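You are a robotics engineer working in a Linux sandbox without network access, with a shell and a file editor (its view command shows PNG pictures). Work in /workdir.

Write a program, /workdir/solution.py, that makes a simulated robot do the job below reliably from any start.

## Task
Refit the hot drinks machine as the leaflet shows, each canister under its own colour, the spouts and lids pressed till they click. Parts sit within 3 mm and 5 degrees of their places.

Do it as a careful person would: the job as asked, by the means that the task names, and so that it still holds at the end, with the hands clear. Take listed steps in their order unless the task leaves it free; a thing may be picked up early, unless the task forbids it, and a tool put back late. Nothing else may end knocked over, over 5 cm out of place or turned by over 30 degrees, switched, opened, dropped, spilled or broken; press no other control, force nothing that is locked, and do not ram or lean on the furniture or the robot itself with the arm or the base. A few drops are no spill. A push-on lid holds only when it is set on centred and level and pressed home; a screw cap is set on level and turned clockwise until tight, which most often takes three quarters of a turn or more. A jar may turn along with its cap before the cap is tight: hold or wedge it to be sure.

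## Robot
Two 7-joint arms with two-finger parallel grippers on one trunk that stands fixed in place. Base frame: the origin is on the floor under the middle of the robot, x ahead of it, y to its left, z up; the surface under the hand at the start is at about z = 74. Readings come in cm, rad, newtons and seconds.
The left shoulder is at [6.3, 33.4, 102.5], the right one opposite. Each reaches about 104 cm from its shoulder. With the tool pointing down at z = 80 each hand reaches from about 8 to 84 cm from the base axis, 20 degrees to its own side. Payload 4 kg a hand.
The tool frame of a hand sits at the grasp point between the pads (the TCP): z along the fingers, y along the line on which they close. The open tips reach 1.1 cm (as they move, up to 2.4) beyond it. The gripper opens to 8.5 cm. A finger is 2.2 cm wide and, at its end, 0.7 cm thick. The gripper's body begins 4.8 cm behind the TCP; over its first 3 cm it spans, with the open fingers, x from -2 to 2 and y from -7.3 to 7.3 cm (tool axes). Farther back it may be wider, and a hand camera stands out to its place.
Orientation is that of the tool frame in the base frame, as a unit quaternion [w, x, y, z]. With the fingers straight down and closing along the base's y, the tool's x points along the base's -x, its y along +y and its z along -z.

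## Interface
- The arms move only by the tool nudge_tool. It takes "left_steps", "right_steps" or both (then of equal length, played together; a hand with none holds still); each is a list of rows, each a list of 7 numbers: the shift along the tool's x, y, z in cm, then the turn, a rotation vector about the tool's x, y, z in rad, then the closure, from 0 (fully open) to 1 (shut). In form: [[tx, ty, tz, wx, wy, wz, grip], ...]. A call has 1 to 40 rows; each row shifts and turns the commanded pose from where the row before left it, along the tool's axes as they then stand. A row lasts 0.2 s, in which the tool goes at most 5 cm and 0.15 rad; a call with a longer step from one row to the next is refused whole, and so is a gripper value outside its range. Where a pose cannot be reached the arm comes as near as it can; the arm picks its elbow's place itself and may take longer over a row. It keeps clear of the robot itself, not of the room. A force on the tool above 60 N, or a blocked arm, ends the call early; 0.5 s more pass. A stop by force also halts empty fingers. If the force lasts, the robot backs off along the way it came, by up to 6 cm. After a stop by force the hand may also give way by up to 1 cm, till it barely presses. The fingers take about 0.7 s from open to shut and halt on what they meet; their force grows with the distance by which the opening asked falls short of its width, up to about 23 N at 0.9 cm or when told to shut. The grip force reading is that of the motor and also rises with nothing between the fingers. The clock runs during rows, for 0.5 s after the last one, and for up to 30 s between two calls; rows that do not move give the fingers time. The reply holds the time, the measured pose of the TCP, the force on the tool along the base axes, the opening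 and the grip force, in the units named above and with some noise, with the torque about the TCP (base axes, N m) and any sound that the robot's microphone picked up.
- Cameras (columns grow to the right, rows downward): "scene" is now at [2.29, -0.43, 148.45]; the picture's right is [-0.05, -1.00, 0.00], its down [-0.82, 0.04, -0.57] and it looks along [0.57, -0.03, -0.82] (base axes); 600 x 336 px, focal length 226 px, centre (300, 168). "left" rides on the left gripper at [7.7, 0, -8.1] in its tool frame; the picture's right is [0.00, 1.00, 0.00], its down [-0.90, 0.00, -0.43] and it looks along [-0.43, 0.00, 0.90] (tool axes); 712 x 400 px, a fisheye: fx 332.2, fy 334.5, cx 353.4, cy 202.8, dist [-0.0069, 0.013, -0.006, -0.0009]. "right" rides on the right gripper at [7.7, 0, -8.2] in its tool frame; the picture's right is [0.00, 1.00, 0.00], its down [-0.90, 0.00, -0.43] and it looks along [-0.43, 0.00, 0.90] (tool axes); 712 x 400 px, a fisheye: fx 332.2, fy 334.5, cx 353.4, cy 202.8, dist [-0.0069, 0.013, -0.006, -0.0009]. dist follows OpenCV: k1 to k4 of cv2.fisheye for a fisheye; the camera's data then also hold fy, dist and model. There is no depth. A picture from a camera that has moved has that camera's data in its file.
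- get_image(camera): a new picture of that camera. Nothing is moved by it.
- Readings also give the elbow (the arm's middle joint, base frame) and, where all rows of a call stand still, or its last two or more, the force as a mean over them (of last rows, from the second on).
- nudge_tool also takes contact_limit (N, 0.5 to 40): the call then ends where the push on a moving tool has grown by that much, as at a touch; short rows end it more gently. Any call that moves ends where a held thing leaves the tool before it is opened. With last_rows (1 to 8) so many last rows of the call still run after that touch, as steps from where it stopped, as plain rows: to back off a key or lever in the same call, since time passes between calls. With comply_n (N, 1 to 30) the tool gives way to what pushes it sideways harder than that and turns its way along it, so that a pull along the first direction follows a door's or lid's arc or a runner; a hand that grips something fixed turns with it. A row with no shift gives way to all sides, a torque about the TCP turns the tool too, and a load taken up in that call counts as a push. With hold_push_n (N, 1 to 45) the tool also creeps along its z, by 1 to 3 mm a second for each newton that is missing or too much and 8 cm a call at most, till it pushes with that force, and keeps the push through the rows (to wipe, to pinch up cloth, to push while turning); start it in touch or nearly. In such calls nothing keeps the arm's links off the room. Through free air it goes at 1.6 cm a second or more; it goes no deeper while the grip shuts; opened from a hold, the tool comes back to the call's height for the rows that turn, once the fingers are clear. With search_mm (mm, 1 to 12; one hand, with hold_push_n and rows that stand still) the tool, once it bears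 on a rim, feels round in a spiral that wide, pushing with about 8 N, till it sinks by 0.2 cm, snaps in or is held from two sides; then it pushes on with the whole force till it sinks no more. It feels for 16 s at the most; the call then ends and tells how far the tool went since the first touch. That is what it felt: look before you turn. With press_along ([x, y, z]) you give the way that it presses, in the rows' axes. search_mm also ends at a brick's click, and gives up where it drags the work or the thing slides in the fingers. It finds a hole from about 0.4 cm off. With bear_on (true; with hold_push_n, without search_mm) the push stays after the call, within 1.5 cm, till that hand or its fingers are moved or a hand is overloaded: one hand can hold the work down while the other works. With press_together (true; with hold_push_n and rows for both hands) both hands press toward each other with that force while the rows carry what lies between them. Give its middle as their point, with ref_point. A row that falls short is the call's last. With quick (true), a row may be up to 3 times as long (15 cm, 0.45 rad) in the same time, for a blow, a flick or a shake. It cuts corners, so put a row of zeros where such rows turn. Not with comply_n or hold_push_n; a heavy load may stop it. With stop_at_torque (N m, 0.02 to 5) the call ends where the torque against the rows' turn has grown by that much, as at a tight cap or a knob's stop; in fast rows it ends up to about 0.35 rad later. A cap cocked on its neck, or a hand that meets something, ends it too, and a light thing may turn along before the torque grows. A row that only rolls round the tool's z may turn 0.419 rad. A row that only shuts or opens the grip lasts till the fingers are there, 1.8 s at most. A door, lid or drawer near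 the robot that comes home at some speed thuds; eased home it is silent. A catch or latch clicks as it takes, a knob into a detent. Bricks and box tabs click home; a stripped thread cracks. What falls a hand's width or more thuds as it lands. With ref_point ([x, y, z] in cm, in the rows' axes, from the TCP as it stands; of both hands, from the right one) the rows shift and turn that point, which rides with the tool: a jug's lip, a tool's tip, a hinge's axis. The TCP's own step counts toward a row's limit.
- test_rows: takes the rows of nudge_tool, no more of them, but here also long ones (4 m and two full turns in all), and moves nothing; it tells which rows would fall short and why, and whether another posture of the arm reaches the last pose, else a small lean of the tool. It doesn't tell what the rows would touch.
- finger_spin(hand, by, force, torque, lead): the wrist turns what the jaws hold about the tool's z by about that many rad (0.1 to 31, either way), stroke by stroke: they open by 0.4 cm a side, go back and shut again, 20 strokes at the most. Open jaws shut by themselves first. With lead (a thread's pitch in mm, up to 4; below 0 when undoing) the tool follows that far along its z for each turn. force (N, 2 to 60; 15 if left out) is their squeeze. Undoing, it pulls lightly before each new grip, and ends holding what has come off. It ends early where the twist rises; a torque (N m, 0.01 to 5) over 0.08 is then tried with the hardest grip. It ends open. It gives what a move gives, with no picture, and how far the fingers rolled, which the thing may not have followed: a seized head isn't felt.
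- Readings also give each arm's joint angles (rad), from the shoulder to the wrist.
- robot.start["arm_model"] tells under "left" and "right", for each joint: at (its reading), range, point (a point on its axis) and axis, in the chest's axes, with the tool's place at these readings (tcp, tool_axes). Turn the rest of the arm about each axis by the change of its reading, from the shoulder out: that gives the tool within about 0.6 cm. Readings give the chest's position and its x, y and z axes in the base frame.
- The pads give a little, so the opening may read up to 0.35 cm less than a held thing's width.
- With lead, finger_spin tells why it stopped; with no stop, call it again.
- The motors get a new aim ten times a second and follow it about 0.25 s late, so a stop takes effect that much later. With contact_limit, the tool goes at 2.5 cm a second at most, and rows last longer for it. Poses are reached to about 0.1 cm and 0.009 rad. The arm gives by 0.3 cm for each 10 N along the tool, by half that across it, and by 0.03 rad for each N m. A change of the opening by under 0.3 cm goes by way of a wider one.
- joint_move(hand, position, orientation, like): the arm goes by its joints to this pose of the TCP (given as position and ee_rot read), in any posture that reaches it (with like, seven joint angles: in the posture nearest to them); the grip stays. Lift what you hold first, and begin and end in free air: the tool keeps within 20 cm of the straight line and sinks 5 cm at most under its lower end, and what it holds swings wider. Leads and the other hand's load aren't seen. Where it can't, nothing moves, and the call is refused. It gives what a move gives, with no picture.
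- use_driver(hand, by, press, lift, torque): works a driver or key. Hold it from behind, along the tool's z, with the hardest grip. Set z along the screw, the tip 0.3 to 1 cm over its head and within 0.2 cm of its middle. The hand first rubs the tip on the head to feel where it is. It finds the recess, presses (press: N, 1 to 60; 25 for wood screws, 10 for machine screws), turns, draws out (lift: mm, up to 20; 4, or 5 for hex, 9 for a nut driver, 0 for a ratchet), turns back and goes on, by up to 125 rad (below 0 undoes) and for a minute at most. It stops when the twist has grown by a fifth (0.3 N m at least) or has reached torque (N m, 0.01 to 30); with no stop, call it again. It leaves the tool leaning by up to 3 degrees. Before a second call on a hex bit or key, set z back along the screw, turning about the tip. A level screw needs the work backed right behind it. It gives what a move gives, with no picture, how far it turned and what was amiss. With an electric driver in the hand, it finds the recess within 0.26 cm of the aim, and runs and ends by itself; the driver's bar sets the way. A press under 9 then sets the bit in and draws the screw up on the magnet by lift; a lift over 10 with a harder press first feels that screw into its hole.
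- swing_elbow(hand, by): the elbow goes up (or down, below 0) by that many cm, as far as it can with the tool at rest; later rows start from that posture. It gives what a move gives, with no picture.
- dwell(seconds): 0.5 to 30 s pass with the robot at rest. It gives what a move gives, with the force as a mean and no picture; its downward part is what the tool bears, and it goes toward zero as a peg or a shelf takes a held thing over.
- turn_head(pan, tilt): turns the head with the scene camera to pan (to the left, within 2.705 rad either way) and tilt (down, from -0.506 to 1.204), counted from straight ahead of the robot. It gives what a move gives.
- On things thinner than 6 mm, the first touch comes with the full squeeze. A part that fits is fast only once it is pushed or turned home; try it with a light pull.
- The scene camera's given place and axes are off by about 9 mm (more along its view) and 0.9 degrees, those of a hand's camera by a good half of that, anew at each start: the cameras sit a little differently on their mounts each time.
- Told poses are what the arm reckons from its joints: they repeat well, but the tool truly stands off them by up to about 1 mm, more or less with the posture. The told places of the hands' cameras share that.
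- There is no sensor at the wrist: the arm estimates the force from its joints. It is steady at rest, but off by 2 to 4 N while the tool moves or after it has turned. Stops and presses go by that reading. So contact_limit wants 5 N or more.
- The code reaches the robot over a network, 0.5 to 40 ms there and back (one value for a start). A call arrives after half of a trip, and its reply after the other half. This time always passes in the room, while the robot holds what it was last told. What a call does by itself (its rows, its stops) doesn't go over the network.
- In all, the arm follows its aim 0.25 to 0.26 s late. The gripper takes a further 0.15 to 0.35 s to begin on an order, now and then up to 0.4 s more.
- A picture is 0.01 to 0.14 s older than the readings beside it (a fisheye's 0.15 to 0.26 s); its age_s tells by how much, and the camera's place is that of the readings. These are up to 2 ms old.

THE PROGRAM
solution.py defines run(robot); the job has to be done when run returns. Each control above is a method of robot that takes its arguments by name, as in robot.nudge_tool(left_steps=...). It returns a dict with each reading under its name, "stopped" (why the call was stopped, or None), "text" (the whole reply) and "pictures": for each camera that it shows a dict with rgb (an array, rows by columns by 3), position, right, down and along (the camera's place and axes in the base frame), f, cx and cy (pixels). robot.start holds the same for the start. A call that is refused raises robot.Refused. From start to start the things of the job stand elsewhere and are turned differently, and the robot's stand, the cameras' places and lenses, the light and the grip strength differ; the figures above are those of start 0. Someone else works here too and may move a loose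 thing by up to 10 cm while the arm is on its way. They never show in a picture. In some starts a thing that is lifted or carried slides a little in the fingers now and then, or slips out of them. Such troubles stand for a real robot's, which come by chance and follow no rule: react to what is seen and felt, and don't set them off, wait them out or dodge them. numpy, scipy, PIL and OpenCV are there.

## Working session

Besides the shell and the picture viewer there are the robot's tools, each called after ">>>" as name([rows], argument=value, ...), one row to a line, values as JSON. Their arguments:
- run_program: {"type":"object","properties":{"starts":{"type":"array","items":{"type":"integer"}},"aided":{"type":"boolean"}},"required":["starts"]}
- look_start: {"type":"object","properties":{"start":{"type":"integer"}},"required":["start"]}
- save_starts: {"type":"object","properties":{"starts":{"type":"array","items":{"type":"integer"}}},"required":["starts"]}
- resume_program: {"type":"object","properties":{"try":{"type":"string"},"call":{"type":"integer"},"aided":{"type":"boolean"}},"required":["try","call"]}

Start 0 reads:
time_s: 0.0
left_position: [36.71, 8.39, 117.5]
left_ee_rot: [0.0, -0.001, 1.0, 0.0]
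left_force: [0.0, 0.0, 0.0]
left_ft_torque: [0.0, 0.0, 0.0]
left_grip_width: 8.53
left_grip_force: 0.0
left_joint angles: [0.583, 0.202, -0.119, 1.22, 0.024, 1.721, 2.443]
left_elbow: [13.3, 28.89, 143.7]
right_position: [33.65, -16.81, 121.68]
right_ee_rot: [0.0, 0.0, 1.0, 0.0]
right_force: [0.0, 0.0, 0.0]
right_ft_torque: [0.0, 0.0, 0.0]
right_grip_width: 8.53
right_grip_force: 0.0
right_joint angles: [0.546, 0.038, 0.021, 1.271, 0.0, 1.833, 2.618]
right_elbow: [7.7, -32.6, 144.5]
chest position: [0.01, -0.0, 102.48]
chest axes: [[1.0, 0.0004, 0.0], [-0.0004, 1.0, 0.0], [0.0, 0.0, 1.0]]
head pan, tilt: [-0.054, 0.965]
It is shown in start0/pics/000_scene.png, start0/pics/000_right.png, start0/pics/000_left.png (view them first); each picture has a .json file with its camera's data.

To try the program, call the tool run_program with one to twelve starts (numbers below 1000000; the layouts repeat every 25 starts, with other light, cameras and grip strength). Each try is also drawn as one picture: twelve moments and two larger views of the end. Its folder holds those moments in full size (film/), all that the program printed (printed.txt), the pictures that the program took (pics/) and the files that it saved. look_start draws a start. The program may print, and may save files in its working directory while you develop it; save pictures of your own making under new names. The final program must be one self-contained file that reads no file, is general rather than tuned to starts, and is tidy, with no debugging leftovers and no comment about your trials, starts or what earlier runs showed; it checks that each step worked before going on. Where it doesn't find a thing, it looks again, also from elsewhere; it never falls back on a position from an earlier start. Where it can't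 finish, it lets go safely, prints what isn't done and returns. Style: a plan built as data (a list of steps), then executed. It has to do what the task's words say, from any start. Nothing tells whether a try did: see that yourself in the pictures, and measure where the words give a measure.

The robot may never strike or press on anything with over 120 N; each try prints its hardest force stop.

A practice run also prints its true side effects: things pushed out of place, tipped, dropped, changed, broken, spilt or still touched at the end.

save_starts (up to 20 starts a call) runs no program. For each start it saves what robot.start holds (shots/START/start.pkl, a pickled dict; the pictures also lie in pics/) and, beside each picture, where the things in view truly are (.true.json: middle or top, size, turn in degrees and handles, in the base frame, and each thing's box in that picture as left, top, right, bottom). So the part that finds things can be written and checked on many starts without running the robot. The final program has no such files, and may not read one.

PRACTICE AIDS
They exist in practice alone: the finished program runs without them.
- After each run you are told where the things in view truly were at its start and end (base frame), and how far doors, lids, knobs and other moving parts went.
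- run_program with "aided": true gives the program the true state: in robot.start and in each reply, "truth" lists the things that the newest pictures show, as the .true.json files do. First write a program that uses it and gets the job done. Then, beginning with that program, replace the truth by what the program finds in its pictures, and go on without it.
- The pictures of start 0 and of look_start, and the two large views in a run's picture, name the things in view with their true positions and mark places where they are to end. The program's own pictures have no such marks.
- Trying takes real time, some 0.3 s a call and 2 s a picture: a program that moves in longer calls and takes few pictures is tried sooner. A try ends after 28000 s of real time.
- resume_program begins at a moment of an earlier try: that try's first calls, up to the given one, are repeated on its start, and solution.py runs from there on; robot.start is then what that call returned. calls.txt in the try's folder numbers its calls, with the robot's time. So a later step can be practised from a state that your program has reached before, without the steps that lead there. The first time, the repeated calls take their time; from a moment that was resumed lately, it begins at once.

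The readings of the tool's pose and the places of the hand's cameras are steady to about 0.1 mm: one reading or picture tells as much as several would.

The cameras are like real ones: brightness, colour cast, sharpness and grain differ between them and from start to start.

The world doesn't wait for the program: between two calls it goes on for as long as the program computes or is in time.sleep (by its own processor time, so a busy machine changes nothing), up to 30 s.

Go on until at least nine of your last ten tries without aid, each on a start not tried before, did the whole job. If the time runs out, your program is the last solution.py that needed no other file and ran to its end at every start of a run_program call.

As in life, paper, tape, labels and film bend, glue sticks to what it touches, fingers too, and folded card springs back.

```bash
cd /workdir; ls -laR . | head -50; cat start0/pics/*.json; nproc; free -g; python3 -c "import cv2, scipy, numpy; print(cv2.__version__, scipy.__version__, numpy.__version__)"; pip list 2>/dev/null
```

```text
.:
total 16
drwxr-xr-x  4 agent agent 4096 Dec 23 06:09 .
drwxr-xr-x 22 root  root  4096 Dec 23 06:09 ..
drwxr-xr-x  2 agent agent 4096 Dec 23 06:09 pics
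drwxr-xr-x  3 agent agent 4096 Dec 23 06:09 start0

./pics:
total 8
drwxr-xr-x 2 agent agent 4096 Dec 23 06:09 .
drwxr-xr-x 4 agent agent 4096 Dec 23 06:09 ..

./start0:
total 12
drwxr-xr-x 3 agent agent 4096 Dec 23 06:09 .
drwxr-xr-x 4 agent agent 4096 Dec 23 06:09 ..
drwxr-xr-x 2 agent agent 4096 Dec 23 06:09 pics

./start0/pics:
total 1236
drwxr-xr-x 2 agent agent   4096 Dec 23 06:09 .
drwxr-xr-x 3 agent agent   4096 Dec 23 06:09 ..
-rw-r--r-- 1 agent agent    270 Jan  1  1970 000_left.json
-rw-r--r-- 1 agent agent 467556 Jan  1  1970 000_left.png
-rw-r--r-- 1 agent agent    272 Jan  1  1970 000_right.json
-rw-r--r-- 1 agent agent 458500 Jan  1  1970 000_right.png
-rw-r--r-- 1 agent agent    196 Jan  1  1970 000_scene.json
-rw-r--r-- 1 agent agent 314926 Jan  1  1970 000_scene.png
{"position": [29.02, 8.32, 125.59], "right": [-0.0028, 1.0, -0.0019], "down": [0.9026, 0.0032, 0.4305], "along": [0.4305, -0.0005, -0.9026], "f": 332.2, "cx": 353.4, "cy": 202.8, "fy": 334.5, "dist": [-0.0069, 0.013, -0.006, -0.0009], "model": "fisheye", "age_s": 0.173}{"position": [25.96, -16.76, 129.83], "right": [-0.0018, 1.0, -0.0021], "down": [0.9029, 0.0026, 0.4298], "along": [0.4298, -0.0011, -0.9029], "f": 332.2, "cx": 353.4, "cy": 202.8, "fy": 334.5, "dist": [-0.0069, 0.013, -0.006, -0.0009], "model": "fisheye", "age_s": 0.174}{"position": [2.29, -0.43, 148.45], "right": [-0.0543, -0.9985, 0.0], "down": [-0.8209, 0.0446, -0.5694], "along": [0.5685, -0.0309, -0.8221], "f": 226.5, "cx": 300.0, "cy": 168.0, "age_s": 0.027}2
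               total        used        free      shared  buff/cache   available
Mem:               3           0           3           0           0           3
Swap:              0           0           0
4.12.0 1.16.1 2.3.5
```

View /workdir/start0/pics/000_scene.png

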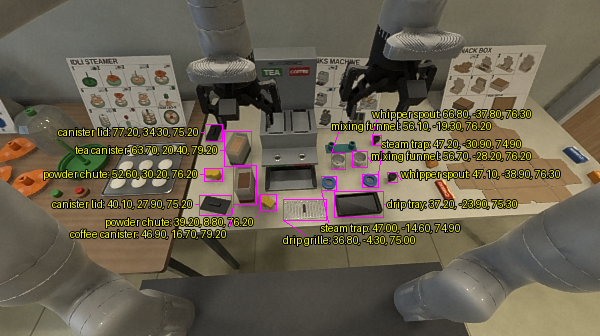

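View /workdir/start0/pics/000_right.png

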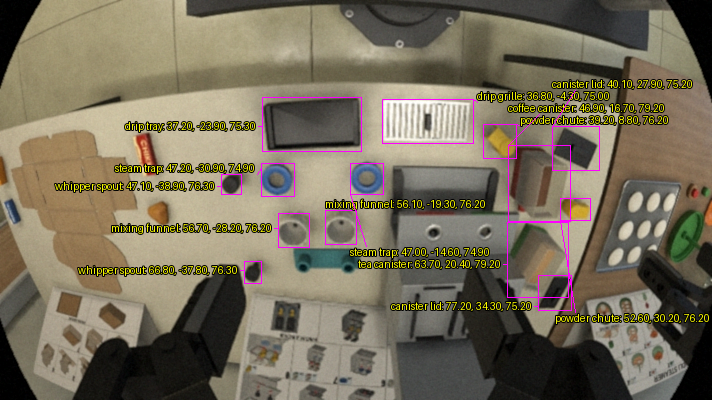

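View /workdir/start0/pics/000_left.png

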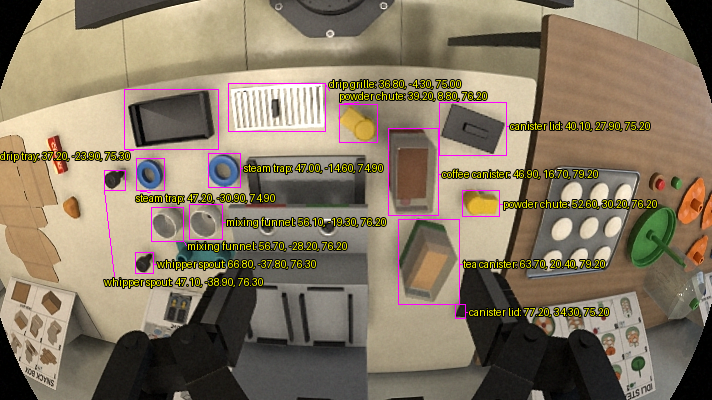

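>>> save_starts(starts=[0,1,2,3,4,5,6,7,8,9,10,11,12])

```text
shots/0: start.pkl, pics/000_scene.true.json, pics/000_right.true.json, pics/000_left.true.json
shots/1: start.pkl, pics/000_scene.true.json, pics/000_right.true.json, pics/000_left.true.json
shots/2: start.pkl, pics/000_scene.true.json, pics/000_right.true.json, pics/000_left.true.json
shots/3: start.pkl, pics/000_scene.true.json, pics/000_right.true.json, pics/000_left.true.json
shots/4: start.pkl, pics/000_scene.true.json, pics/000_right.true.json, pics/000_left.true.json
shots/5: start.pkl, pics/000_scene.true.json, pics/000_right.true.json, pics/000_left.true.json
shots/6: start.pkl, pics/000_scene.true.json, pics/000_right.true.json, pics/000_left.true.json
shots/7: start.pkl, pics/000_scene.true.json, pics/000_right.true.json, pics/000_left.true.json
shots/8: start.pkl, pics/000_scene.true.json, pics/000_right.true.json, pics/000_left.true.json
shots/9: start.pkl, pics/000_scene.true.json, pics/000_right.true.json, pics/000_left.true.json
shots/10: start.pkl, pics/000_scene.true.json, pics/000_right.true.json, pics/000_left.true.json
shots/11: start.pkl, pics/000_scene.true.json, pics/000_right.true.json, pics/000_left.true.json
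shots/12: start.pkl, pics/000_scene.true.json, pics/000_right.true.json, pics/000_left.true.json
```

>>> look_start(start=1)

```text
time_s: 0.0
left_position: [40.83, 21.19, 114.09]
left_ee_rot: [0.0, -0.001, 1.0, 0.0]
left_force: [0.0, 0.0, 0.0]
left_ft_torque: [0.0, 0.0, 0.0]
left_grip_width: 8.5
left_grip_force: 0.1
left_joint angles: [-0.178, 0.169, -0.616, 1.401, 0.098, 1.602, 2.712]
left_elbow: [12.51, 34.8, 144.0]
right_position: [45.3, -7.9, 109.69]
right_ee_rot: [0.001, -0.001, 1.0, 0.001]
right_force: [0.0, 0.0, 0.0]
right_ft_torque: [0.0, 0.0, 0.0]
right_grip_width: 8.5
right_grip_force: 0.1
right_joint angles: [0.342, 0.394, -0.36, 1.227, 0.136, 1.541, 2.464]
right_elbow: [21.2, -28.19, 141.41]
chest position: [0.0, 0.01, 102.47]
chest axes: [[1.0, 0.0004, 0.0], [-0.0004, 1.0, 0.0], [0.0, 0.0, 1.0]]
pictures: runs/002_start1/pics/000_scene.png, runs/002_start1/pics/000_right.png, runs/002_start1/pics/000_left.png
```

>>> save_starts(starts=[13,14,15,16,17,18,19,20,21,22,23,24])

```text
shots/13: start.pkl, pics/000_scene.true.json, pics/000_right.true.json, pics/000_left.true.json
shots/14: start.pkl, pics/000_scene.true.json, pics/000_right.true.json, pics/000_left.true.json
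shots/15: start.pkl, pics/000_scene.true.json, pics/000_right.true.json, pics/000_left.true.json
shots/16: start.pkl, pics/000_scene.true.json, pics/000_right.true.json, pics/000_left.true.json
shots/17: start.pkl, pics/000_scene.true.json, pics/000_right.true.json, pics/000_left.true.json
shots/18: start.pkl, pics/000_scene.true.json, pics/000_right.true.json, pics/000_left.true.json
shots/19: start.pkl, pics/000_scene.true.json, pics/000_right.true.json, pics/000_left.true.json
shots/20: start.pkl, pics/000_scene.true.json, pics/000_right.true.json, pics/000_left.true.json
shots/21: start.pkl, pics/000_scene.true.json, pics/000_right.true.json, pics/000_left.true.json
shots/22: start.pkl, pics/000_scene.true.json, pics/000_right.true.json, pics/000_left.true.json
shots/23: start.pkl, pics/000_scene.true.json, pics/000_right.true.json, pics/000_left.true.json
shots/24: start.pkl, pics/000_scene.true.json, pics/000_right.true.json, pics/000_left.true.json
```

```bash
cd /workdir; ls -R shots/0; cat shots/0/pics/000_scene.true.json; python3 -c "
import pickle
d=pickle.load(open('shots/0/start.pkl','rb'))
for k,v in d.items():
    if k=='pictures':
        for c,p in v.items(): print(c,{a:(b if a!='rgb' else b.shape) for a,b in p.items()})
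    else: print(k,':',v)
"
```

```text
shots/0:
pics
start.pkl

shots/0/pics:
000_left.json
000_left.png
000_left.true.json
000_right.json
000_right.png
000_right.true.json
000_scene.json
000_scene.png
000_scene.true.json
{"time_s": 0.0, "things": [{"name": "mixing funnel", "centre": [56.1, -19.3, 76.2], "size": [5.7, 5.5, 4.4], "yaw": -81.0, "tilt": 0, "foot_top_z": [74.0, 78.4], "box": [331, 153, 345, 169]}, {"name": "steam trap", "centre": [47.0, -14.6, 74.9], "size": [5.8, 5.6, 1.8], "yaw": -129.0, "tilt": 0, "foot_top_z": [74.0, 75.8], "box": [321, 176, 336, 190]}, {"name": "tea canister", "centre": [63.7, 20.4, 79.2], "size": [5.6, 12.7, 10.5], "yaw": 73.0, "tilt": 0, "foot_top_z": [74.0, 84.5], "box": [224, 131, 251, 166]}, {"name": "powder chute", "centre": [39.2, 8.8, 76.2], "size": [3.4, 5.7, 4.4], "yaw": 141.0, "tilt": 0, "foot_top_z": [74.0, 78.4], "box": [260, 194, 276, 210]}, {"name": "mixing funnel", "centre": [56.7, -28.2, 76.2], "size": [5.7, 5.5, 4.4], "yaw": -84.0, "tilt": 0, "foot_top_z": [74.0, 78.4], "box": [352, 151, 367, 167]}, {"name": "steam trap", "centre": [47.2, -30.9, 74.9], "size": [5.8, 5.6, 1.8], "yaw": -86.0, "tilt": 0, "foot_top_z": [74.0, 75.8], "box": [362, 174, 378, 187]}, {"name": "coffee canister", "centre": [46.9, 16.7, 79.2], "size": [5.6, 12.7, 10.5], "yaw": 92.0, "tilt": 0, "foot_top_z": [74.0, 84.5], "box": [233, 165, 256, 204]}, {"name": "powder chute", "centre": [52.6, 30.2, 76.2], "size": [3.4, 5.7, 4.4], "yaw": -3.0, "tilt": 0, "foot_top_z": [74.0, 78.4], "box": [204, 168, 222, 181]}, {"name": "drip tray", "centre": [37.2, -23.9, 75.3], "size": [16.0, 8.0, 2.6], "yaw": -88.0, "tilt": 0, "foot_top_z": [74.0, 76.6], "box": [334, 191, 383, 217]}, {"name": "drip grille", "centre": [36.8, -4.3, 75.0], "size": [15.2, 7.2, 2.0],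 "yaw": 91.0, "tilt": 0, "foot_top_z": [74.0, 76.0], "box": [283, 199, 326, 220]}, {"name": "whipper spout", "centre": [66.8, -37.8, 76.3], "size": [3.2, 3.2, 4.6], "yaw": 114.0, "tilt": 0, "foot_top_z": [74.0, 78.6], "box": [372, 135, 381, 145]}, {"name": "canister lid", "centre": [40.1, 27.9, 75.2], "size": [5.8, 10.2, 2.5], "yaw": -16.0, "tilt": 0, "foot_top_z": [74.0, 76.5], "box": [199, 195, 231, 215]}, {"name": "whipper spout", "centre": [47.1, -38.9, 76.3], "size": [3.2, 3.2, 4.6], "yaw": -94.0, "tilt": 0, "foot_top_z": [74.0, 78.6], "box": [387, 172, 397, 182]}, {"name": "canister lid", "centre": [77.2, 34.3, 75.2], "size": [5.8, 10.2, 2.5], "yaw": 82.0, "tilt": 0, "foot_top_z": [74.0, 76.5], "box": [205, 124, 222, 141]}]}stopped : None
text : time_s: 0.0
left_position: [36.71, 8.39, 117.5]
left_ee_rot: [0.0, -0.001, 1.0, 0.0]
left_force: [0.0, 0.0, 0.0]
left_ft_torque: [0.0, 0.0, 0.0]
left_grip_width: 8.53
left_grip_force: 0.0
left_joint angles: [0.583, 0.202, -0.119, 1.22, 0.024, 1.721, 2.443]
left_elbow: [13.3, 28.89, 143.7]
right_position: [33.65, -16.81, 121.68]
right_ee_rot: [0.0, 0.0, 1.0, 0.0]
right_force: [0.0, 0.0, 0.0]
right_ft_torque: [0.0, 0.0, 0.0]
right_grip_width: 8.53
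right_grip_force: 0.0
right_joint angles: [0.546, 0.038, 0.021, 1.271, 0.0, 1.833, 2.618]
right_elbow: [7.7, -32.6, 144.5]
chest position: [0.01, -0.0, 102.48]
chest axes: [[1.0, 0.0004, 0.0], [-0.0004, 1.0, 0.0], [0.0, 0.0, 1.0]]
head pan, tilt: [-0.054, 0.965]
time_s : 0.0
left_position : [36.71, 8.39, 117.5]
left_ee_rot : [0.0, -0.001, 1.0, 0.0]
left_force : [0.0, 0.0, 0.0]
left_ft_torque : [0.0, 0.0, 0.0]
left_grip_width : 8.53
left_grip_force : 0.0
left_joint angles : [0.583, 0.202, -0.119, 1.22, 0.024, 1.721, 2.443]
left_elbow : [13.3, 28.89, 143.7]
right_position : [33.65, -16.81, 121.68]
right_ee_rot : [0.0, 0.0, 1.0, 0.0]
right_force : [0.0, 0.0, 0.0]
right_ft_torque : [0.0, 0.0, 0.0]
right_grip_width : 8.53
right_grip_force : 0.0
right_joint angles : [0.546, 0.038, 0.021, 1.271, 0.0, 1.833, 2.618]
right_elbow : [7.7, -32.6, 144.5]
chest position : [0.01, -0.0, 102.48]
chest axes : [[1.0, 0.0004, 0.0], [-0.0004, 1.0, 0.0], [0.0, 0.0, 1.0]]
head pan, tilt : [-0.054, 0.965]
scene {'position': array([  2.29,  -0.43, 148.45]), 'right': array([-0.0543, -0.9985,  0.    ]), 'down': array([-0.8209,  0.0446, -0.5694]), 'along': array([ 0.5685, -0.0309, -0.8221]), 'f': 226.5, 'cx': 300.0, 'cy': 168.0, 'age_s': 0.027, 'rgb': (336, 600, 3)}
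right {'position': array([ 25.96, -16.76, 129.83]), 'right': array([-0.0018,  1.    , -0.0021]), 'down': array([0.9029, 0.0026, 0.4298]), 'along': array([ 0.4298, -0.0011, -0.9029]), 'f': 332.2, 'cx': 353.4, 'cy': 202.8, 'fy': 334.5, 'dist': array([-0.0069,  0.013 , -0.006 , -0.0009]), 'model': 'fisheye', 'age_s': 0.174, 'rgb': (400, 712, 3)}
left {'position': array([ 29.02,   8.32, 125.59]), 'right': array([-0.0028,  1.    , -0.0019]), 'down': array([0.9026, 0.0032, 0.4305]), 'along': array([ 4.305e-01, -5.000e-04, -9.026e-01]), 'f': 332.2, 'cx': 353.4, 'cy': 202.8, 'fy': 334.5, 'dist': array([-0.0069,  0.013 , -0.006 , -0.0009]), 'model': 'fisheye', 'age_s': 0.173, 'rgb': (400, 712, 3)}
arm_model : {'left': {'at': [0.58346, 0.20193, -0.11903, 1.21981, 0.02443, 1.72089, 2.44416], 'range': [[-3.05433, 3.05433], [-2.19911, 2.19911], [-3.05433, 3.05433], [0.03491, 2.53073], [-3.05433, 3.05433], [-2.04204, 2.04204], [-3.05433, 3.05433]], 'point': [[6.0, 33.0, -12.84], [6.3, 33.45, 0.0], [10.17, 31.66, 20.61], [13.28, 28.85, 41.24], [28.67, 15.14, 44.38], [36.7, 8.41, 45.97], [36.7, 8.39, 29.22]], 'axis': [[0.0, 0.0, -1.0], [0.5509, 0.8346, 0.0], [0.1673, -0.1104, 0.9797], [0.6441, 0.7646, -0.0238], [0.7585, -0.6342, 0.1499], [0.6415, 0.7672, 0.0003], [0.0006, -0.0001, -1.0]], 'slides': [False, False, False, False, False, False, False], 'tcp': [36.71, 8.39, 15.02], 'tool_axes': [[-1.0, -0.001, -0.0006], [-0.001, 1.0, -0.0001], [0.0006, -0.0001, -1.0]]}, 'right': {'at': [0.54559, 0.0391, 0.02182, 1.27077, -0.00087, 1.83207, 2.61764], 'range': [[-3.05433, 3.05433], [-2.19911, 2.19911], [-3.05433, 3.05433], [0.03491, 2.53073], [-3.05433, 3.05433], [-2.04204, 2.04204], [-3.05433, 3.05433]], 'point': [[6.0, -33.0, -12.84], [6.28, -33.46, 0.0], [7.31, -33.58, 21.02], [7.7, -32.6,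 42.04], [24.81, -21.97, 47.42], [33.66, -16.84, 50.15], [33.65, -16.82, 33.41]], 'axis': [[0.0, 0.0, 1.0], [-0.5189, 0.8549, 0.0], [-0.0334, -0.0203, -0.9992], [-0.5002, 0.8659, -0.0008], [-0.8365, -0.4834, -0.258], [-0.5003, 0.8658, -0.0001], [0.0002, 0.0002, 1.0]], 'slides': [False, False, False, False, False, False, False], 'tcp': [33.65, -16.83, 19.2], 'tool_axes': [[-1.0, 0.0, 0.0002], [0.0, 1.0, -0.0002], [-0.0002, -0.0002, -1.0]]}}
```

View /workdir/runs/002_start1/pics/000_scene.png

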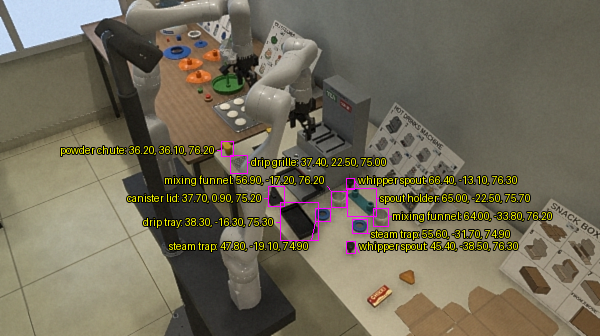

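```bash
cd /workdir; cat > /tmp/a.py <<'E'
import pickle, json, numpy as np, cv2
ims=[];
for s in range(25):
    d=pickle.load(open(f'shots/{s}/start.pkl','rb'))
    p=d['pictures']
    print(s,d['left_position'],d['right_position'],d['chest position'],d.get('head pan, tilt'),{c:(np.round(v['position'],1).tolist(),v['rgb'].shape,v['f'],v.get('model')) for c,v in p.items()})
    ims.append(cv2.resize(p['scene']['rgb'][:,:,::-1],(600,336)))
ims+= [ims[0]*0]*2
for k in range(3):
    cv2.imwrite(f'/tmp/m{k}.png',np.vstack([np.hstack(ims[9*k+3*i:9*k+3*i+3]) for i in range(3)]))
E
python3 /tmp/a.py
```

```text
0 [36.71, 8.39, 117.5] [33.65, -16.81, 121.68] [0.01, -0.0, 102.48] [-0.054, 0.965] {'scene': ([2.3, -0.4, 148.4], (336, 600, 3), 226.5, None), 'right': ([26.0, -16.8, 129.8], (400, 712, 3), 332.2, 'fisheye'), 'left': ([29.0, 8.3, 125.6], (400, 712, 3), 332.2, 'fisheye')}
1 [40.83, 21.19, 114.09] [45.3, -7.9, 109.69] [0.0, 0.01, 102.47] None {'scene': ([-28.3, -112.2, 207.4], (336, 600, 3), 461.6, None), 'right': ([37.6, -7.8, 117.8], (400, 712, 3), 332.2, 'fisheye'), 'left': ([33.1, 21.0, 122.2], (400, 712, 3), 332.2, 'fisheye')}
2 [42.8, 33.45, 115.25] [37.61, -0.79, 109.58] [0.0, -0.02, 102.48] None {'scene': ([-4.1, -17.7, 225.0], (336, 600, 3), 461.6, None), 'right': ([29.8, -0.8, 117.7], (400, 712, 3), 332.2, 'fisheye'), 'left': ([35.2, 33.5, 123.4], (400, 712, 3), 332.2, 'fisheye')}
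3 [36.52, 47.03, 118.21] [37.29, 5.13, 118.75] [0.01, -0.01, 102.49] None {'scene': ([-17.7, -88.3, 218.8], (336, 600, 3), 461.6, None), 'right': ([29.7, 5.1, 126.9], (400, 712, 3), 332.2, 'fisheye'), 'left': ([28.7, 47.0, 126.3], (400, 712, 3), 332.2, 'fisheye')}
4 [33.78, 31.24, 120.58] [37.51, -3.18, 109.65] [-0.02, -0.01, 102.5] None {'scene': ([24.6, -108.2, 124.0], (336, 600, 3), 461.6, None), 'right': ([29.8, -3.1, 117.8], (400, 712, 3), 332.2, 'fisheye'), 'left': ([26.1, 31.1, 128.7], (400, 712, 3), 332.2, 'fisheye')}
5 [35.23, 13.07, 117.28] [41.22, -20.34, 111.63] [0.01, 0.02, 102.47] None {'scene': ([28.8, 0.1, 191.2], (336, 600, 3), 270.7, None), 'right': ([33.6, -20.3, 119.8], (400, 712, 3), 332.2, 'fisheye'), 'left': ([27.5, 13.0, 125.4], (400, 712, 3), 332.2, 'fisheye')}
6 [34.34, 30.6, 121.47] [37.48, -3.28, 109.64] [0.01, 0.0, 102.47] None {'scene': ([22.9, -4.8, 195.7], (336, 600, 3), 461.6, None), 'right': ([29.7, -3.3, 117.8], (400, 712, 3), 332.2, 'fisheye'), 'left': ([26.7, 30.6, 129.6], (400, 712, 3), 332.2, 'fisheye')}
7 [33.89, 48.11, 119.25] [45.14, 8.73, 109.71] [0.0, 0.02, 102.48] None {'scene': ([3.4, 32.2, 188.1], (336, 600, 3), 461.6, None), 'right': ([37.4, 8.7, 117.8], (400, 712, 3), 332.2, 'fisheye'), 'left': ([26.3, 48.2, 127.3], (400, 712, 3), 332.2, 'fisheye')}
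8 [35.12, 13.49, 119.3] [31.95, -19.78, 121.03] [0.0, -0.0, 102.49] None {'scene': ([30.8, -39.1, 194.4], (336, 600, 3), 404.7, None), 'right': ([24.3, -19.7, 129.2], (400, 712, 3), 332.2, 'fisheye'), 'left': ([27.4, 13.4, 127.4], (400, 712, 3), 332.2, 'fisheye')}
9 [36.81, 7.69, 117.04] [39.42, -23.68, 114.71] [-0.0, -0.01, 102.48] None {'scene': ([16.6, -29.6, 228.8], (336, 600, 3), 461.6, None), 'right': ([31.8, -23.6, 122.8], (400, 712, 3), 332.2, 'fisheye'), 'left': ([29.1, 7.6, 125.1], (400, 712, 3), 332.2, 'fisheye')}
10 [40.93, 20.97, 115.69] [37.29, -5.08, 117.27] [-0.01, 0.03, 102.49] None {'scene': ([15.1, -27.6, 219.6], (336, 600, 3), 461.6, None), 'right': ([29.7, -5.1, 125.4], (400, 712, 3), 332.2, 'fisheye'), 'left': ([33.2, 21.0, 123.8], (400, 712, 3), 332.2, 'fisheye')}
11 [34.5, 14.97, 118.18] [40.29, -22.2, 113.35] [0.01, 0.01, 102.47] None {'scene': ([6.6, -106.0, 168.4], (336, 600, 3), 461.6, None), 'right': ([32.6, -22.3, 121.5], (400, 712, 3), 332.2, 'fisheye'), 'left': ([26.8, 15.0, 126.3], (400, 712, 3), 332.2, 'fisheye')}
12 [35.15, 13.23, 118.0] [39.33, -23.93, 118.28] [-0.0, 0.01, 102.49] None {'scene': ([15.0, -41.0, 220.6], (336, 600, 3), 461.6, None), 'right': ([31.6, -24.0, 126.4], (400, 712, 3), 332.2, 'fisheye'), 'left': ([27.5, 13.3, 126.1], (400, 712, 3), 332.2, 'fisheye')}
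13 [33.45, 17.21, 119.28] [45.38, -7.34, 112.64] [0.01, -0.01, 102.49] [-0.024, 0.955] {'scene': ([2.4, -0.2, 148.5], (336, 600, 3), 211.9, None), 'right': ([37.7, -7.4, 120.8], (400, 712, 3), 332.2, 'fisheye'), 'left': ([25.7, 17.3, 127.4], (400, 712, 3), 332.2, 'fisheye')}
14 [42.72, 17.0, 113.78] [43.54, -14.86, 114.51] [0.02, 0.01, 102.47] None {'scene': ([9.9, -41.7, 221.6], (336, 600, 3), 461.6, None), 'right': ([35.8, -14.8, 122.6], (400, 712, 3), 332.2, 'fisheye'), 'left': ([35.1, 16.9, 121.9], (400, 712, 3), 332.2, 'fisheye')}
15 [34.04, 16.07, 118.89] [39.58, -23.56, 113.39] [-0.01, -0.01, 102.48] None {'scene': ([-0.2, -96.3, 183.4], (336, 600, 3), 461.6, None), 'right': ([31.9, -23.6, 121.5], (400, 712, 3), 332.2, 'fisheye'), 'left': ([26.1, 16.1, 126.9], (400, 712, 3), 332.2, 'fisheye')}
16 [43.27, 15.45, 109.6] [41.53, -19.9, 109.59] [-0.01, 0.01, 102.47] None {'scene': ([-4.4, -2.0, 221.0], (336, 600, 3), 461.6, None), 'right': ([33.8, -19.9, 117.7], (400, 712, 3), 332.2, 'fisheye'), 'left': ([35.6, 15.5, 117.7], (400, 712, 3), 332.2, 'fisheye')}
17 [38.75, 24.8, 117.09] [36.24, -9.94, 115.36] [0.01, 0.01, 102.48] None {'scene': ([15.4, 5.3, 195.5], (336, 600, 3), 366.6, None), 'right': ([28.5, -10.0, 123.5], (400, 712, 3), 332.2, 'fisheye'), 'left': ([31.1, 24.9, 125.2], (400, 712, 3), 332.2, 'fisheye')}
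18 [45.76, 42.88, 112.75] [45.92, -1.42, 114.84] [0.0, 0.0, 102.48] None {'scene': ([14.3, -1.9, 224.3], (336, 600, 3), 461.6, None), 'right': ([38.3, -1.5, 123.0], (400, 712, 3), 332.2, 'fisheye'), 'left': ([38.0, 42.9, 120.8], (400, 712, 3), 332.2, 'fisheye')}
19 [35.02, 13.82, 116.7] [36.65, -8.57, 119.96] [0.0, -0.01, 102.48] None {'scene': ([35.9, -28.1, 194.1], (336, 600, 3), 415.5, None), 'right': ([28.9, -8.6, 128.1], (400, 712, 3), 332.2, 'fisheye'), 'left': ([27.4, 13.8, 124.8], (400, 712, 3), 332.2, 'fisheye')}
20 [45.89, -2.86, 114.21] [43.27, -45.34, 111.89] [-0.01, -0.0, 102.48] None {'scene': ([6.1, -44.4, 220.4], (336, 600, 3), 461.6, None), 'right': ([35.6, -45.3, 120.0], (400, 712, 3), 332.2, 'fisheye'), 'left': ([38.2, -2.9, 122.4], (400, 712, 3), 332.2, 'fisheye')}
21 [32.37, 19.15, 121.94] [36.11, -10.57, 116.96] [-0.02, 0.02, 102.5] None {'scene': ([13.7, -37.3, 224.6], (336, 600, 3), 461.6, None), 'right': ([28.5, -10.6, 125.1], (400, 712, 3), 332.2, 'fisheye'), 'left': ([24.6, 19.2, 130.0], (400, 712, 3), 332.2, 'fisheye')}
22 [38.94, 24.48, 116.44] [45.55, -6.17, 115.64] [0.01, 0.01, 102.48] None {'scene': ([28.8, -33.1, 225.3], (336, 600, 3), 461.6, None), 'right': ([37.9, -6.1, 123.8], (400, 712, 3), 332.2, 'fisheye'), 'left': ([31.2, 24.4, 124.5], (400, 712, 3), 332.2, 'fisheye')}
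23 [37.73, 26.35, 115.02] [36.81, -7.83, 119.58] [0.01, 0.01, 102.47] None {'scene': ([-27.8, -60.0, 193.9], (336, 600, 3), 461.6, None), 'right': ([29.1, -7.8, 127.7], (400, 712, 3), 332.2, 'fisheye'), 'left': ([30.1, 26.2, 123.2], (400, 712, 3), 332.2, 'fisheye')}
24 [39.85, 36.97, 114.98] [37.61, 0.71, 113.01] [0.01, 0.01, 102.47] [0.297, 0.923] {'scene': ([2.2, 2.4, 148.8], (336, 600, 3), 210.1, None), 'right': ([29.9, 0.8, 121.1], (400, 712, 3), 332.2, 'fisheye'), 'left': ([32.1, 36.8, 123.0], (400, 712, 3), 332.2, 'fisheye')}
```

View /tmp/m0.png

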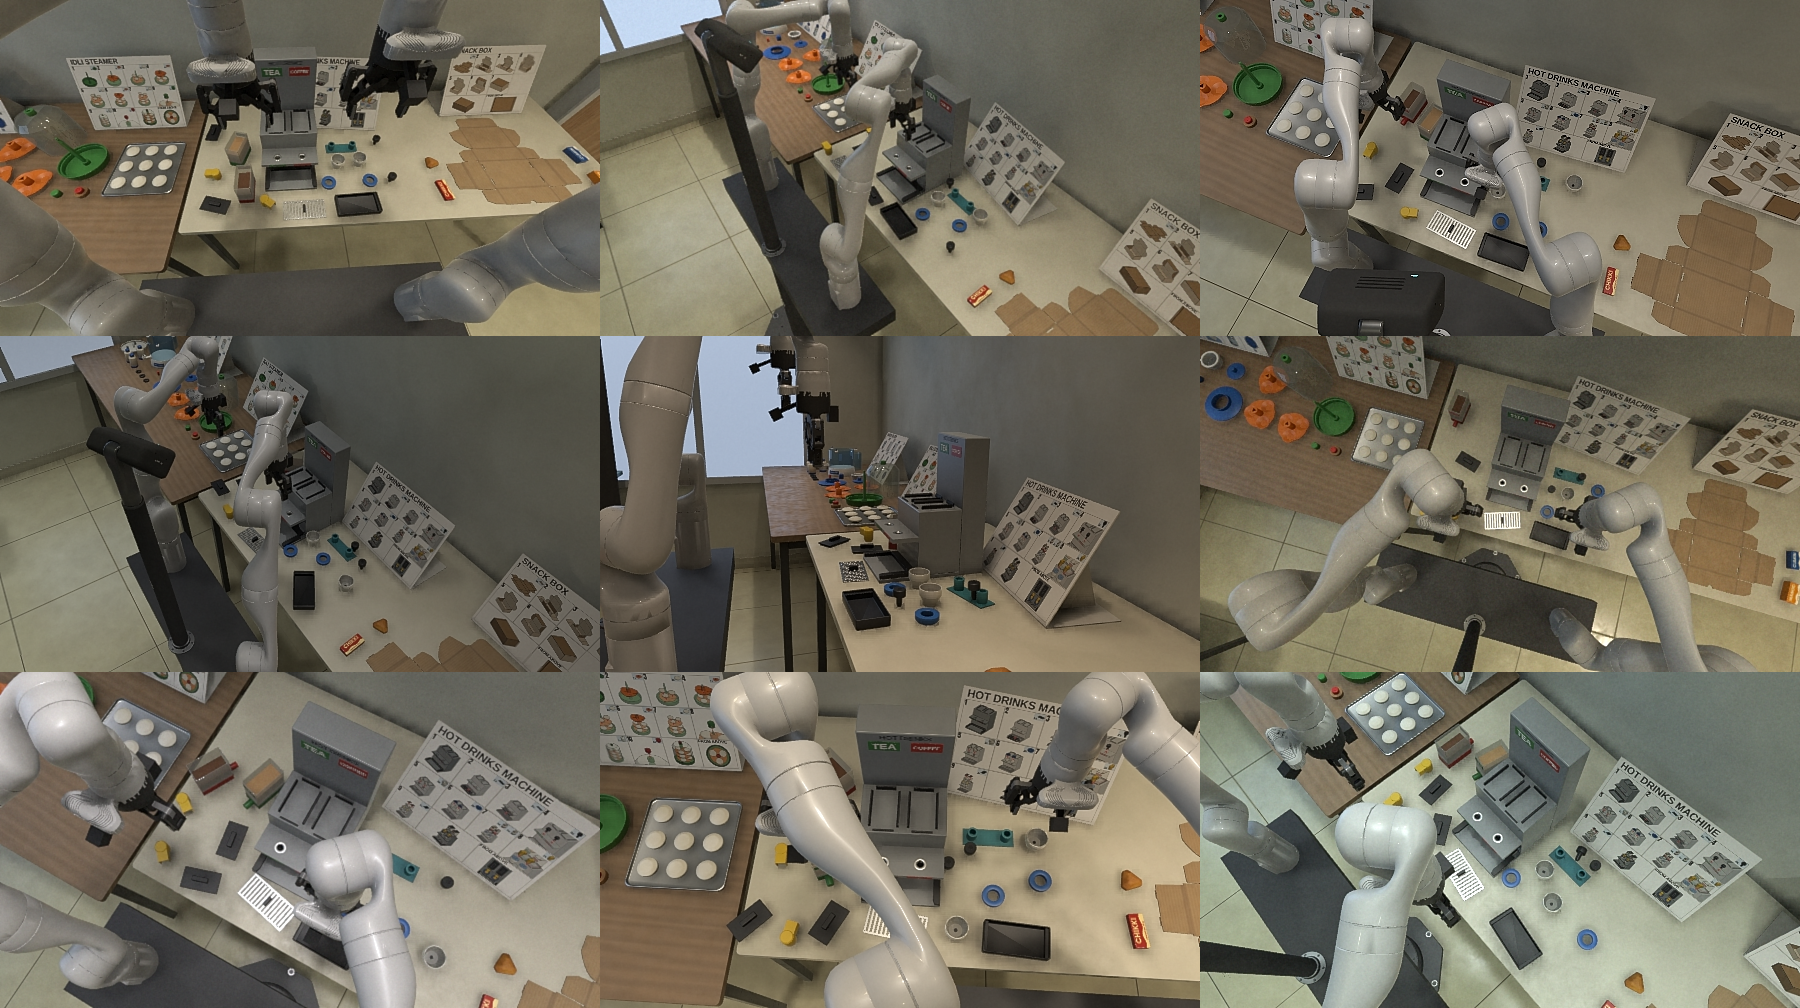

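```bash
cd /workdir; cat > /tmp/a.py <<'E'
import pickle, json, numpy as np, cv2,glob
import collections
L={}
for s in range(25):
    th={}
    for f in glob.glob(f'shots/{s}/pics/*.true.json'):
        for t in json.load(open(f))['things']:
            th[(t['name'],tuple(t['centre']))]=t
    L[s]=sorted(th.values(),key=lambda t:t['name'])
names=collections.Counter(t['name'] for s in L for t in L[s]); print(names)
for s in range(25):
    print(s,'; '.join(f"{t['name'].split()[-1] if 'canister' not in t['name'].split()[-1] else t['name'][:3]} {t['centre'][0]:.0f},{t['centre'][1]:.0f}/{t['yaw']:.0f}" for t in L[s]))
seen=set()
for s in L:
    for t in L[s]:
        if t['name'] not in seen: seen.add(t['name']); print(t)
print(collections.Counter((t['name'],tuple(t['size']),tuple(t['foot_top_z']),t['tilt']) for s in L for t in L[s]))
E
python3 /tmp/a.py
```

```text
Counter({'canister lid': 50, 'mixing funnel': 50, 'powder chute': 50, 'steam trap': 50, 'whipper spout': 50, 'coffee canister': 25, 'drip grille': 25, 'drip tray': 25, 'tea canister': 25, 'spout holder': 7, 'drinks machine leaflet': 1})
0 lid 40,28/-16; lid 77,34/82; cof 47,17/92; grille 37,-4/91; tray 37,-24/-88; funnel 56,-19/-81; funnel 57,-28/-84; chute 39,9/141; chute 53,30/-3; trap 47,-15/-129; trap 47,-31/-86; tea 64,20/73; spout 67,-38/114; spout 47,-39/-94
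1 lid 49,27/-4; lid 38,1/-9; cof 84,19/175; grille 37,22/87; tray 38,-16/85; funnel 57,-17/-128; funnel 64,-34/88; chute 36,36/-2; chute 59,34/75; holder 65,-22/-90; trap 48,-19/-98; trap 56,-32/62; tea 64,14/-79; spout 45,-38/70; spout 66,-13/59
2 lid 38,34/-96; lid 29,45/20; cof 64,42/-98; grille 28,11/-97; tray 28,-8/-87; funnel 46,1/16; funnel 58,-22/-69; chute 28,25/-163; chute 44,48/91; holder 55,-8/-90; trap 37,-4/-94; trap 39,-16/-77; tea 61,31/80; spout 60,-2/-98; spout 61,-9/-176
3 lid 41,62/-5; lid 51,57/169; cof 74,55/-132; grille 38,25/-84; tray 40,-6/-125; funnel 57,11/152; funnel 54,-13/-101; chute 36,44/-3; chute 52,46/-67; trap 47,12/13; trap 55,2/133; tea 67,40/-114; spout 65,-10/52; spout 68,-2/82
4 lid 58,32/-98; lid 49,43/-53; cof 70,37/158; grille 50,16/-96; tray 48,-11/-89; funnel 65,1/-91; funnel 64,-10/-90; chute 61,44/15; chute 78,49/106; trap 60,-18/-161; trap 57,-2/7; tea 86,36/180; spout 75,-12/25; spout 56,-9/-32
5 lid 59,22/-16; lid 44,23/13; cof 79,32/-96; grille 38,1/108; tray 38,-20/-93; funnel 56,-23/86; funnel 50,-34/-128; chute 35,22/10; chute 34,33/-91; holder 65,-22/-90; trap 47,-17/-94; trap 62,-36/-4; tea 85,9/96; spout 56,-16/-58; spout 65,-27/-90
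6 lid 31,30/-163; lid 45,29/-81; cof 59,42/61; grille 35,12/-103; tray 33,-6/-91; funnel 52,-5/-87; funnel 42,-31/155; chute 47,45/144; chute 33,43/133; holder 60,-12/-90; trap 44,-7/-77; trap 45,-21/146; tea 60,28/-108; spout 59,-3/16; spout 61,-27/-145
7 lid 30,52/-118; lid 29,72/-134; cof 71,56/135; leaflet 74,3/-102; grille 30,36/81; tray 28,6/86; funnel 29,21/1; funnel 54,0/-48; chute 46,66/95; chute 26,61/-102; holder 55,12/-90; trap 38,12/139; trap 43,-0/-163; tea 45,55/-68; spout 50,18/19; spout 46,23/90
8 lid 48,8/-53; lid 56,20/97; cof 70,26/90; grille 44,-7/81; tray 43,-32/-98; funnel 57,-32/91; funnel 63,-24/14; chute 43,25/95; chute 58,28/90; trap 54,-19/-86; trap 58,-46/65; tea 74,14/-99; spout 74,-27/-71; spout 75,-33/89
9 lid 52,9/156; lid 50,21/-102; cof 81,14/92; grille 44,-9/-97; tray 43,-34/-83; funnel 55,-46/59; funnel 66,-46/-90; chute 69,21/-76; chute 39,14/-29; trap 55,-27/140; trap 57,-37/-90; tea 66,4/-87; spout 74,-22/-89; spout 69,-30/-124
10 lid 67,37/89; lid 55,34/-63; cof 82,32/10; grille 43,16/-97; tray 43,-13/-92; funnel 62,-3/22; funnel 60,-12/-101; chute 40,32/-23; chute 43,43/-3; trap 50,-27/161; trap 52,-18/-91; tea 59,24/93; spout 66,-26/3; spout 73,-23/-13
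11 lid 52,10/-98; lid 58,26/37; cof 82,23/48; grille 43,-5/-95; tray 42,-31/-94; funnel 62,-23/-99; funnel 56,-42/-162; chute 41,11/26; chute 49,29/-168; trap 52,-19/-99; trap 74,-41/-87; tea 74,10/-111; spout 69,-17/-24; spout 45,-19/1
12 lid 52,9/85; lid 60,26/-56; cof 79,24/-88; grille 36,-2/-86; tray 38,-30/-91; funnel 56,-26/-89; funnel 57,-37/-18; chute 39,17/-95; chute 46,29/66; trap 49,-28/-98; trap 46,-46/-12; tea 72,13/-83; spout 61,-17/170; spout 59,-45/19
13 lid 55,22/172; lid 44,36/19; cof 64,35/-126; grille 39,4/-92; tray 38,-28/-86; funnel 60,-11/171; funnel 56,-25/171; chute 45,25/107; chute 53,38/-160; trap 49,-11/-87; trap 48,-19/-170; tea 70,19/101; spout 71,-9/-96; spout 40,-12/17
14 lid 62,35/88; lid 53,24/25; cof 68,27/-90; grille 45,-0/-87; tray 43,-20/-84; funnel 60,-21/-85; funnel 63,-33/-76; chute 48,13/-96; chute 41,19/-109; trap 47,-38/-28; trap 52,-25/-87; tea 72,18/105; spout 72,-32/41; spout 73,-20/21
15 lid 65,32/-11; lid 43,26/-24; cof 80,25/118; grille 42,-3/-85; tray 42,-25/-89; funnel 62,-19/-88; funnel 62,-27/-87; chute 41,16/50; chute 60,21/-92; trap 54,-22/93; trap 54,-38/155; tea 64,14/83; spout 75,-24/-116; spout 62,-37/143
16 lid 58,13/89; lid 42,14/4; cof 60,26/175; grille 39,-7/85; tray 39,-40/-89; funnel 53,-24/-72; funnel 50,-44/114; chute 34,16/170; chute 38,32/-91; holder 65,-28/-90; trap 39,-23/1; trap 49,-33/-96; tea 82,10/-68; spout 68,-40/79; spout 58,-38/-163
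17 lid 34,24/-89; lid 61,43/105; cof 75,32/69; grille 32,12/-89; tray 40,-27/-163; funnel 53,-3/-155; funnel 32,-14/178; chute 39,32/-34; chute 48,32/-40; trap 44,-12/-88; trap 63,-26/149; tea 59,24/-91; spout 32,-0/50; spout 63,-11/-175
18 lid 54,38/-88; lid 57,56/-78; cof 68,37/66; grille 44,25/-81; tray 42,-5/-84; funnel 62,6/-99; funnel 71,-19/151; chute 43,43/-85; chute 57,47/98; trap 53,7/124; trap 56,-13/-47; tea 84,38/41; spout 79,8/141; spout 63,-2/-100
19 lid 50,20/-65; lid 55,32/110; cof 69,31/-54; grille 40,-4/-89; tray 43,-28/-81; funnel 48,0/-89; funnel 55,-41/-153; chute 45,10/168; chute 62,17/4; trap 53,-18/-90; trap 55,-27/-42; tea 77,15/-91; spout 55,-12/-165; spout 61,-15/-114
20 lid 64,6/-61; lid 48,-2/3; cof 81,-8/169; grille 38,-28/-89; tray 38,-53/-88; funnel 57,-43/-141; funnel 56,-52/-90; chute 50,-13/-84; chute 40,-0/114; holder 65,-48/-90; trap 47,-45/-82; trap 47,-53/-180; tea 63,-7/-88; spout 52,-61/-99; spout 58,-61/-176
21 lid 42,16/-11; lid 53,22/-93; cof 62,34/-101; grille 39,-3/-83; tray 39,-29/91; funnel 55,-18/-180; funnel 56,-35/-3; chute 35,34/-19; chute 50,32/-40; trap 48,-18/-88; trap 51,-26/-96; tea 66,16/-28; spout 70,-34/125; spout 58,-28/102
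22 lid 50,31/53; lid 58,44/-4; cof 73,42/-90; grille 50,15/-104; tray 48,-7/-87; funnel 67,-25/31; funnel 67,2/133; chute 47,42/126; chute 73,50/179; trap 58,-3/-90; trap 61,-14/-26; tea 75,33/102; spout 48,-22/-146; spout 76,1/-2
23 lid 37,30/107; lid 40,47/175; cof 57,47/-163; grille 29,12/-77; tray 27,-8/-85; funnel 46,-0/-93; funnel 47,-12/-95; chute 26,26/50; chute 26,45/3; trap 38,-5/-102; trap 40,-21/39; tea 52,30/-105; spout 54,3/94; spout 52,-22/-26
24 lid 53,36/-108; lid 52,47/-109; cof 83,47/70; grille 43,16/-100; tray 43,-9/-81; funnel 61,6/-91; funnel 55,-6/-98; chute 40,38/-136; chute 63,47/-84; trap 53,3/-85; trap 63,-16/-18; tea 67,37/-92; spout 80,34/-177; spout 52,-15/99
{'name': 'canister lid', 'centre': [40.1, 27.9, 75.2], 'size': [5.8, 10.2, 2.5], 'yaw': -16.0, 'tilt': 0, 'foot_top_z': [74.0, 76.5], 'box': [439, 102, 506, 155]}
{'name': 'coffee canister', 'centre': [46.9, 16.7, 79.2], 'size': [5.6, 12.7, 10.5], 'yaw': 92.0, 'tilt': 0, 'foot_top_z': [74.0, 84.5], 'box': [388, 128, 438, 215]}
{'name': 'drip grille', 'centre': [36.8, -4.3, 75.0], 'size': [15.2, 7.2, 2.0], 'yaw': 91.0, 'tilt': 0, 'foot_top_z': [74.0, 76.0], 'box': [228, 83, 325, 131]}
{'name': 'drip tray', 'centre': [37.2, -23.9, 75.3], 'size': [16.0, 8.0, 2.6], 'yaw': -88.0, 'tilt': 0, 'foot_top_z': [74.0, 76.6], 'box': [124, 89, 218, 149]}
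{'name': 'mixing funnel', 'centre': [56.1, -19.3, 76.2], 'size': [5.7, 5.5, 4.4], 'yaw': -81.0, 'tilt': 0, 'foot_top_z': [74.0, 78.4], 'box': [189, 204, 222, 239]}
{'name': 'powder chute', 'centre': [39.2, 8.8, 76.2], 'size': [3.4, 5.7, 4.4], 'yaw': 141.0, 'tilt': 0, 'foot_top_z': [74.0, 78.4], 'box': [339, 104, 377, 142]}
{'name': 'steam trap', 'centre': [47.0, -14.6, 74.9], 'size': [5.8, 5.6, 1.8], 'yaw': -129.0, 'tilt': 0, 'foot_top_z': [74.0, 75.8], 'box': [208, 153, 240, 187]}
{'name': 'tea canister', 'centre': [63.7, 20.4, 79.2], 'size': [5.6, 12.7, 10.5], 'yaw': 73.0, 'tilt': 0, 'foot_top_z': [74.0, 84.5], 'box': [398, 219, 459, 304]}
{'name': 'whipper spout', 'centre': [66.8, -37.8, 76.3], 'size': [3.2, 3.2, 4.6], 'yaw': 114.0, 'tilt': 0, 'foot_top_z': [74.0, 78.6], 'box': [135, 252, 153, 273]}
{'name': 'spout holder', 'centre': [65.0, -22.5, 75.7], 'size': [13.6, 4.8, 3.4], 'yaw': -90.0, 'tilt': 0, 'foot_top_z': [74.0, 77.4], 'box': [103, 230, 139, 258]}
{'name': 'drinks machine leaflet', 'centre': [73.8, 2.6, 87.3], 'size': [42.0, 19.3, 26.5], 'yaw': -102.0, 'tilt': 0, 'foot_top_z': [74.0, 100.5], 'box': [29, 229, 209, 402]}
Counter({('canister lid', (5.8, 10.2, 2.5), (74.0, 76.5), 0): 50, ('mixing funnel', (5.7, 5.5, 4.4), (74.0, 78.4), 0): 50, ('powder chute', (3.4, 5.7, 4.4), (74.0, 78.4), 0): 50, ('steam trap', (5.8, 5.6, 1.8), (74.0, 75.8), 0): 50, ('whipper spout', (3.2, 3.2, 4.6), (74.0, 78.6), 0): 41, ('coffee canister', (5.6, 12.7, 10.5), (74.0, 84.5), 0): 25, ('drip grille', (15.2, 7.2, 2.0), (74.0, 76.0), 0): 25, ('drip tray', (16.0, 8.0, 2.6), (74.0, 76.6), 0): 25, ('tea canister', (5.6, 12.7, 10.5), (74.0, 84.5), 0): 25, ('spout holder', (13.6, 4.8, 3.4), (74.0, 77.4), 0): 7, ('whipper spout', (3.2, 3.2, 4.6), (74.6, 79.2), 0): 2, ('whipper spout',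 (3.2, 3.2, 4.6), (73.3, 77.8), 90): 2, ('whipper spout', (3.2, 3.2, 4.6), (74.4, 79.0), 0): 2, ('whipper spout', (3.2, 3.2, 4.6), (74.4, 79.3), 4): 1, ('drinks machine leaflet', (42.0, 19.3, 26.5), (74.0, 100.5), 0): 1, ('whipper spout', (3.2, 3.2, 4.6), (74.0, 78.6), 180): 1, ('whipper spout', (3.2, 3.2, 4.6), (73.5, 77.7), 90): 1})
```

```bash
mkdir -p /workdir/dev; cd /workdir; cat > dev/base.py <<'E'
import numpy as np, pickle, time, cv2
from scipy.spatial.transform import Rotation as Rot

def quat_R(q): return Rot.from_quat([q[1],q[2],q[3],q[0]]).as_matrix()
def R_quat(R):
    x,y,z,w=Rot.from_matrix(R).as_quat(); return [float(w),float(x),float(y),float(z)]
def Rz(a): return Rot.from_euler('z',a,degrees=True).as_matrix()
def Ry(a): return Rot.from_euler('y',a,degrees=True).as_matrix()
def Rx(a): return Rot.from_euler('x',a,degrees=True).as_matrix()
DOWN=np.diag([-1.,1,-1])
CAM=np.array([7.7,0,-8.1])
def tool(yaw=0,pitch=0): return Rz(yaw)@Ry(-pitch)@DOWN
class B:
    def __init__(s,robot):
        s.r=robot; s.last=robot.start; s.grip={'left':0,'right':0}; s.shots=[]
    def pose(s,h): return np.array(s.last[h+'_position']),quat_R(s.last[h+'_ee_rot'])
    def rows(s,h,p,R,grip=None,step=4.0,rs=0.12):
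        p0,R0=s.pose(h); p=np.array(p,float)
        if grip is not None: s.grip[h]=grip
        rv=Rot.from_matrix(R0.T@R).as_rotvec()
        n=max(1,int(np.ceil(max(np.linalg.norm(p-p0)/step,np.linalg.norm(rv)/rs))))
        out=[];Rc=R0
        for i in range(n):
            out.append([*map(float,Rc.T@(p-p0)/n),*map(float,rv/n),s.grip[h]]); Rc=Rc@Rot.from_rotvec(rv/n).as_matrix()
        return out
    def go(s,h,p,R=None,grip=None,step=4.0,**k):
        if R is None: R=s.pose(h)[1]
        rows=s.rows(h,p,R,grip,step)
        for i in range(0,len(rows),40):
            s.last=s.r.nudge_tool(**{h+'_steps':rows[i:i+40]},**k)
            if s.last['stopped']: break
        q,Q=s.pose(h)
        print('go',h,np.round(p,2),'err',np.round(q-p,2),np.round(np.degrees(Rot.from_matrix(Q@R.T).as_rotvec()),2),s.last['stopped'],s.last[h+'_force'],s.last[h+'_grip_width'],list(s.last['pictures']))
        return s.last
    def shot(s,h,name=''):
        r=s.r.get_image(camera=h); s.last=r if h+'_position' in r else s.last
        s.shots.append((name,h,r)); return r
    def camgo(s,h,c,R): return s.go(h,np.array(c)-R@CAM,R)
    def save(s): pickle.dump(s.shots,open('shots.pkl','wb'))
E
cat dev/base.py > solution.py; cat >> solution.py <<'E'
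def run(robot):
    b=B(robot)
    b.go('left',[35,30,117],tool())
    print(b.last['text'])
    r=b.shot('right'); print(r['text'], r.keys())
    b.camgo('right',[50,-25,112],tool(0,25)); b.shot('right')
    b.camgo('right',[60,-25,104],tool(0,25)); b.shot('right')
    b.camgo('right',[45,-25,112],tool(0,25))
    b.camgo('right',[35,0,112],tool(0,15)); b.shot('right')
    b.save()
E
```

```text
(no output)
```

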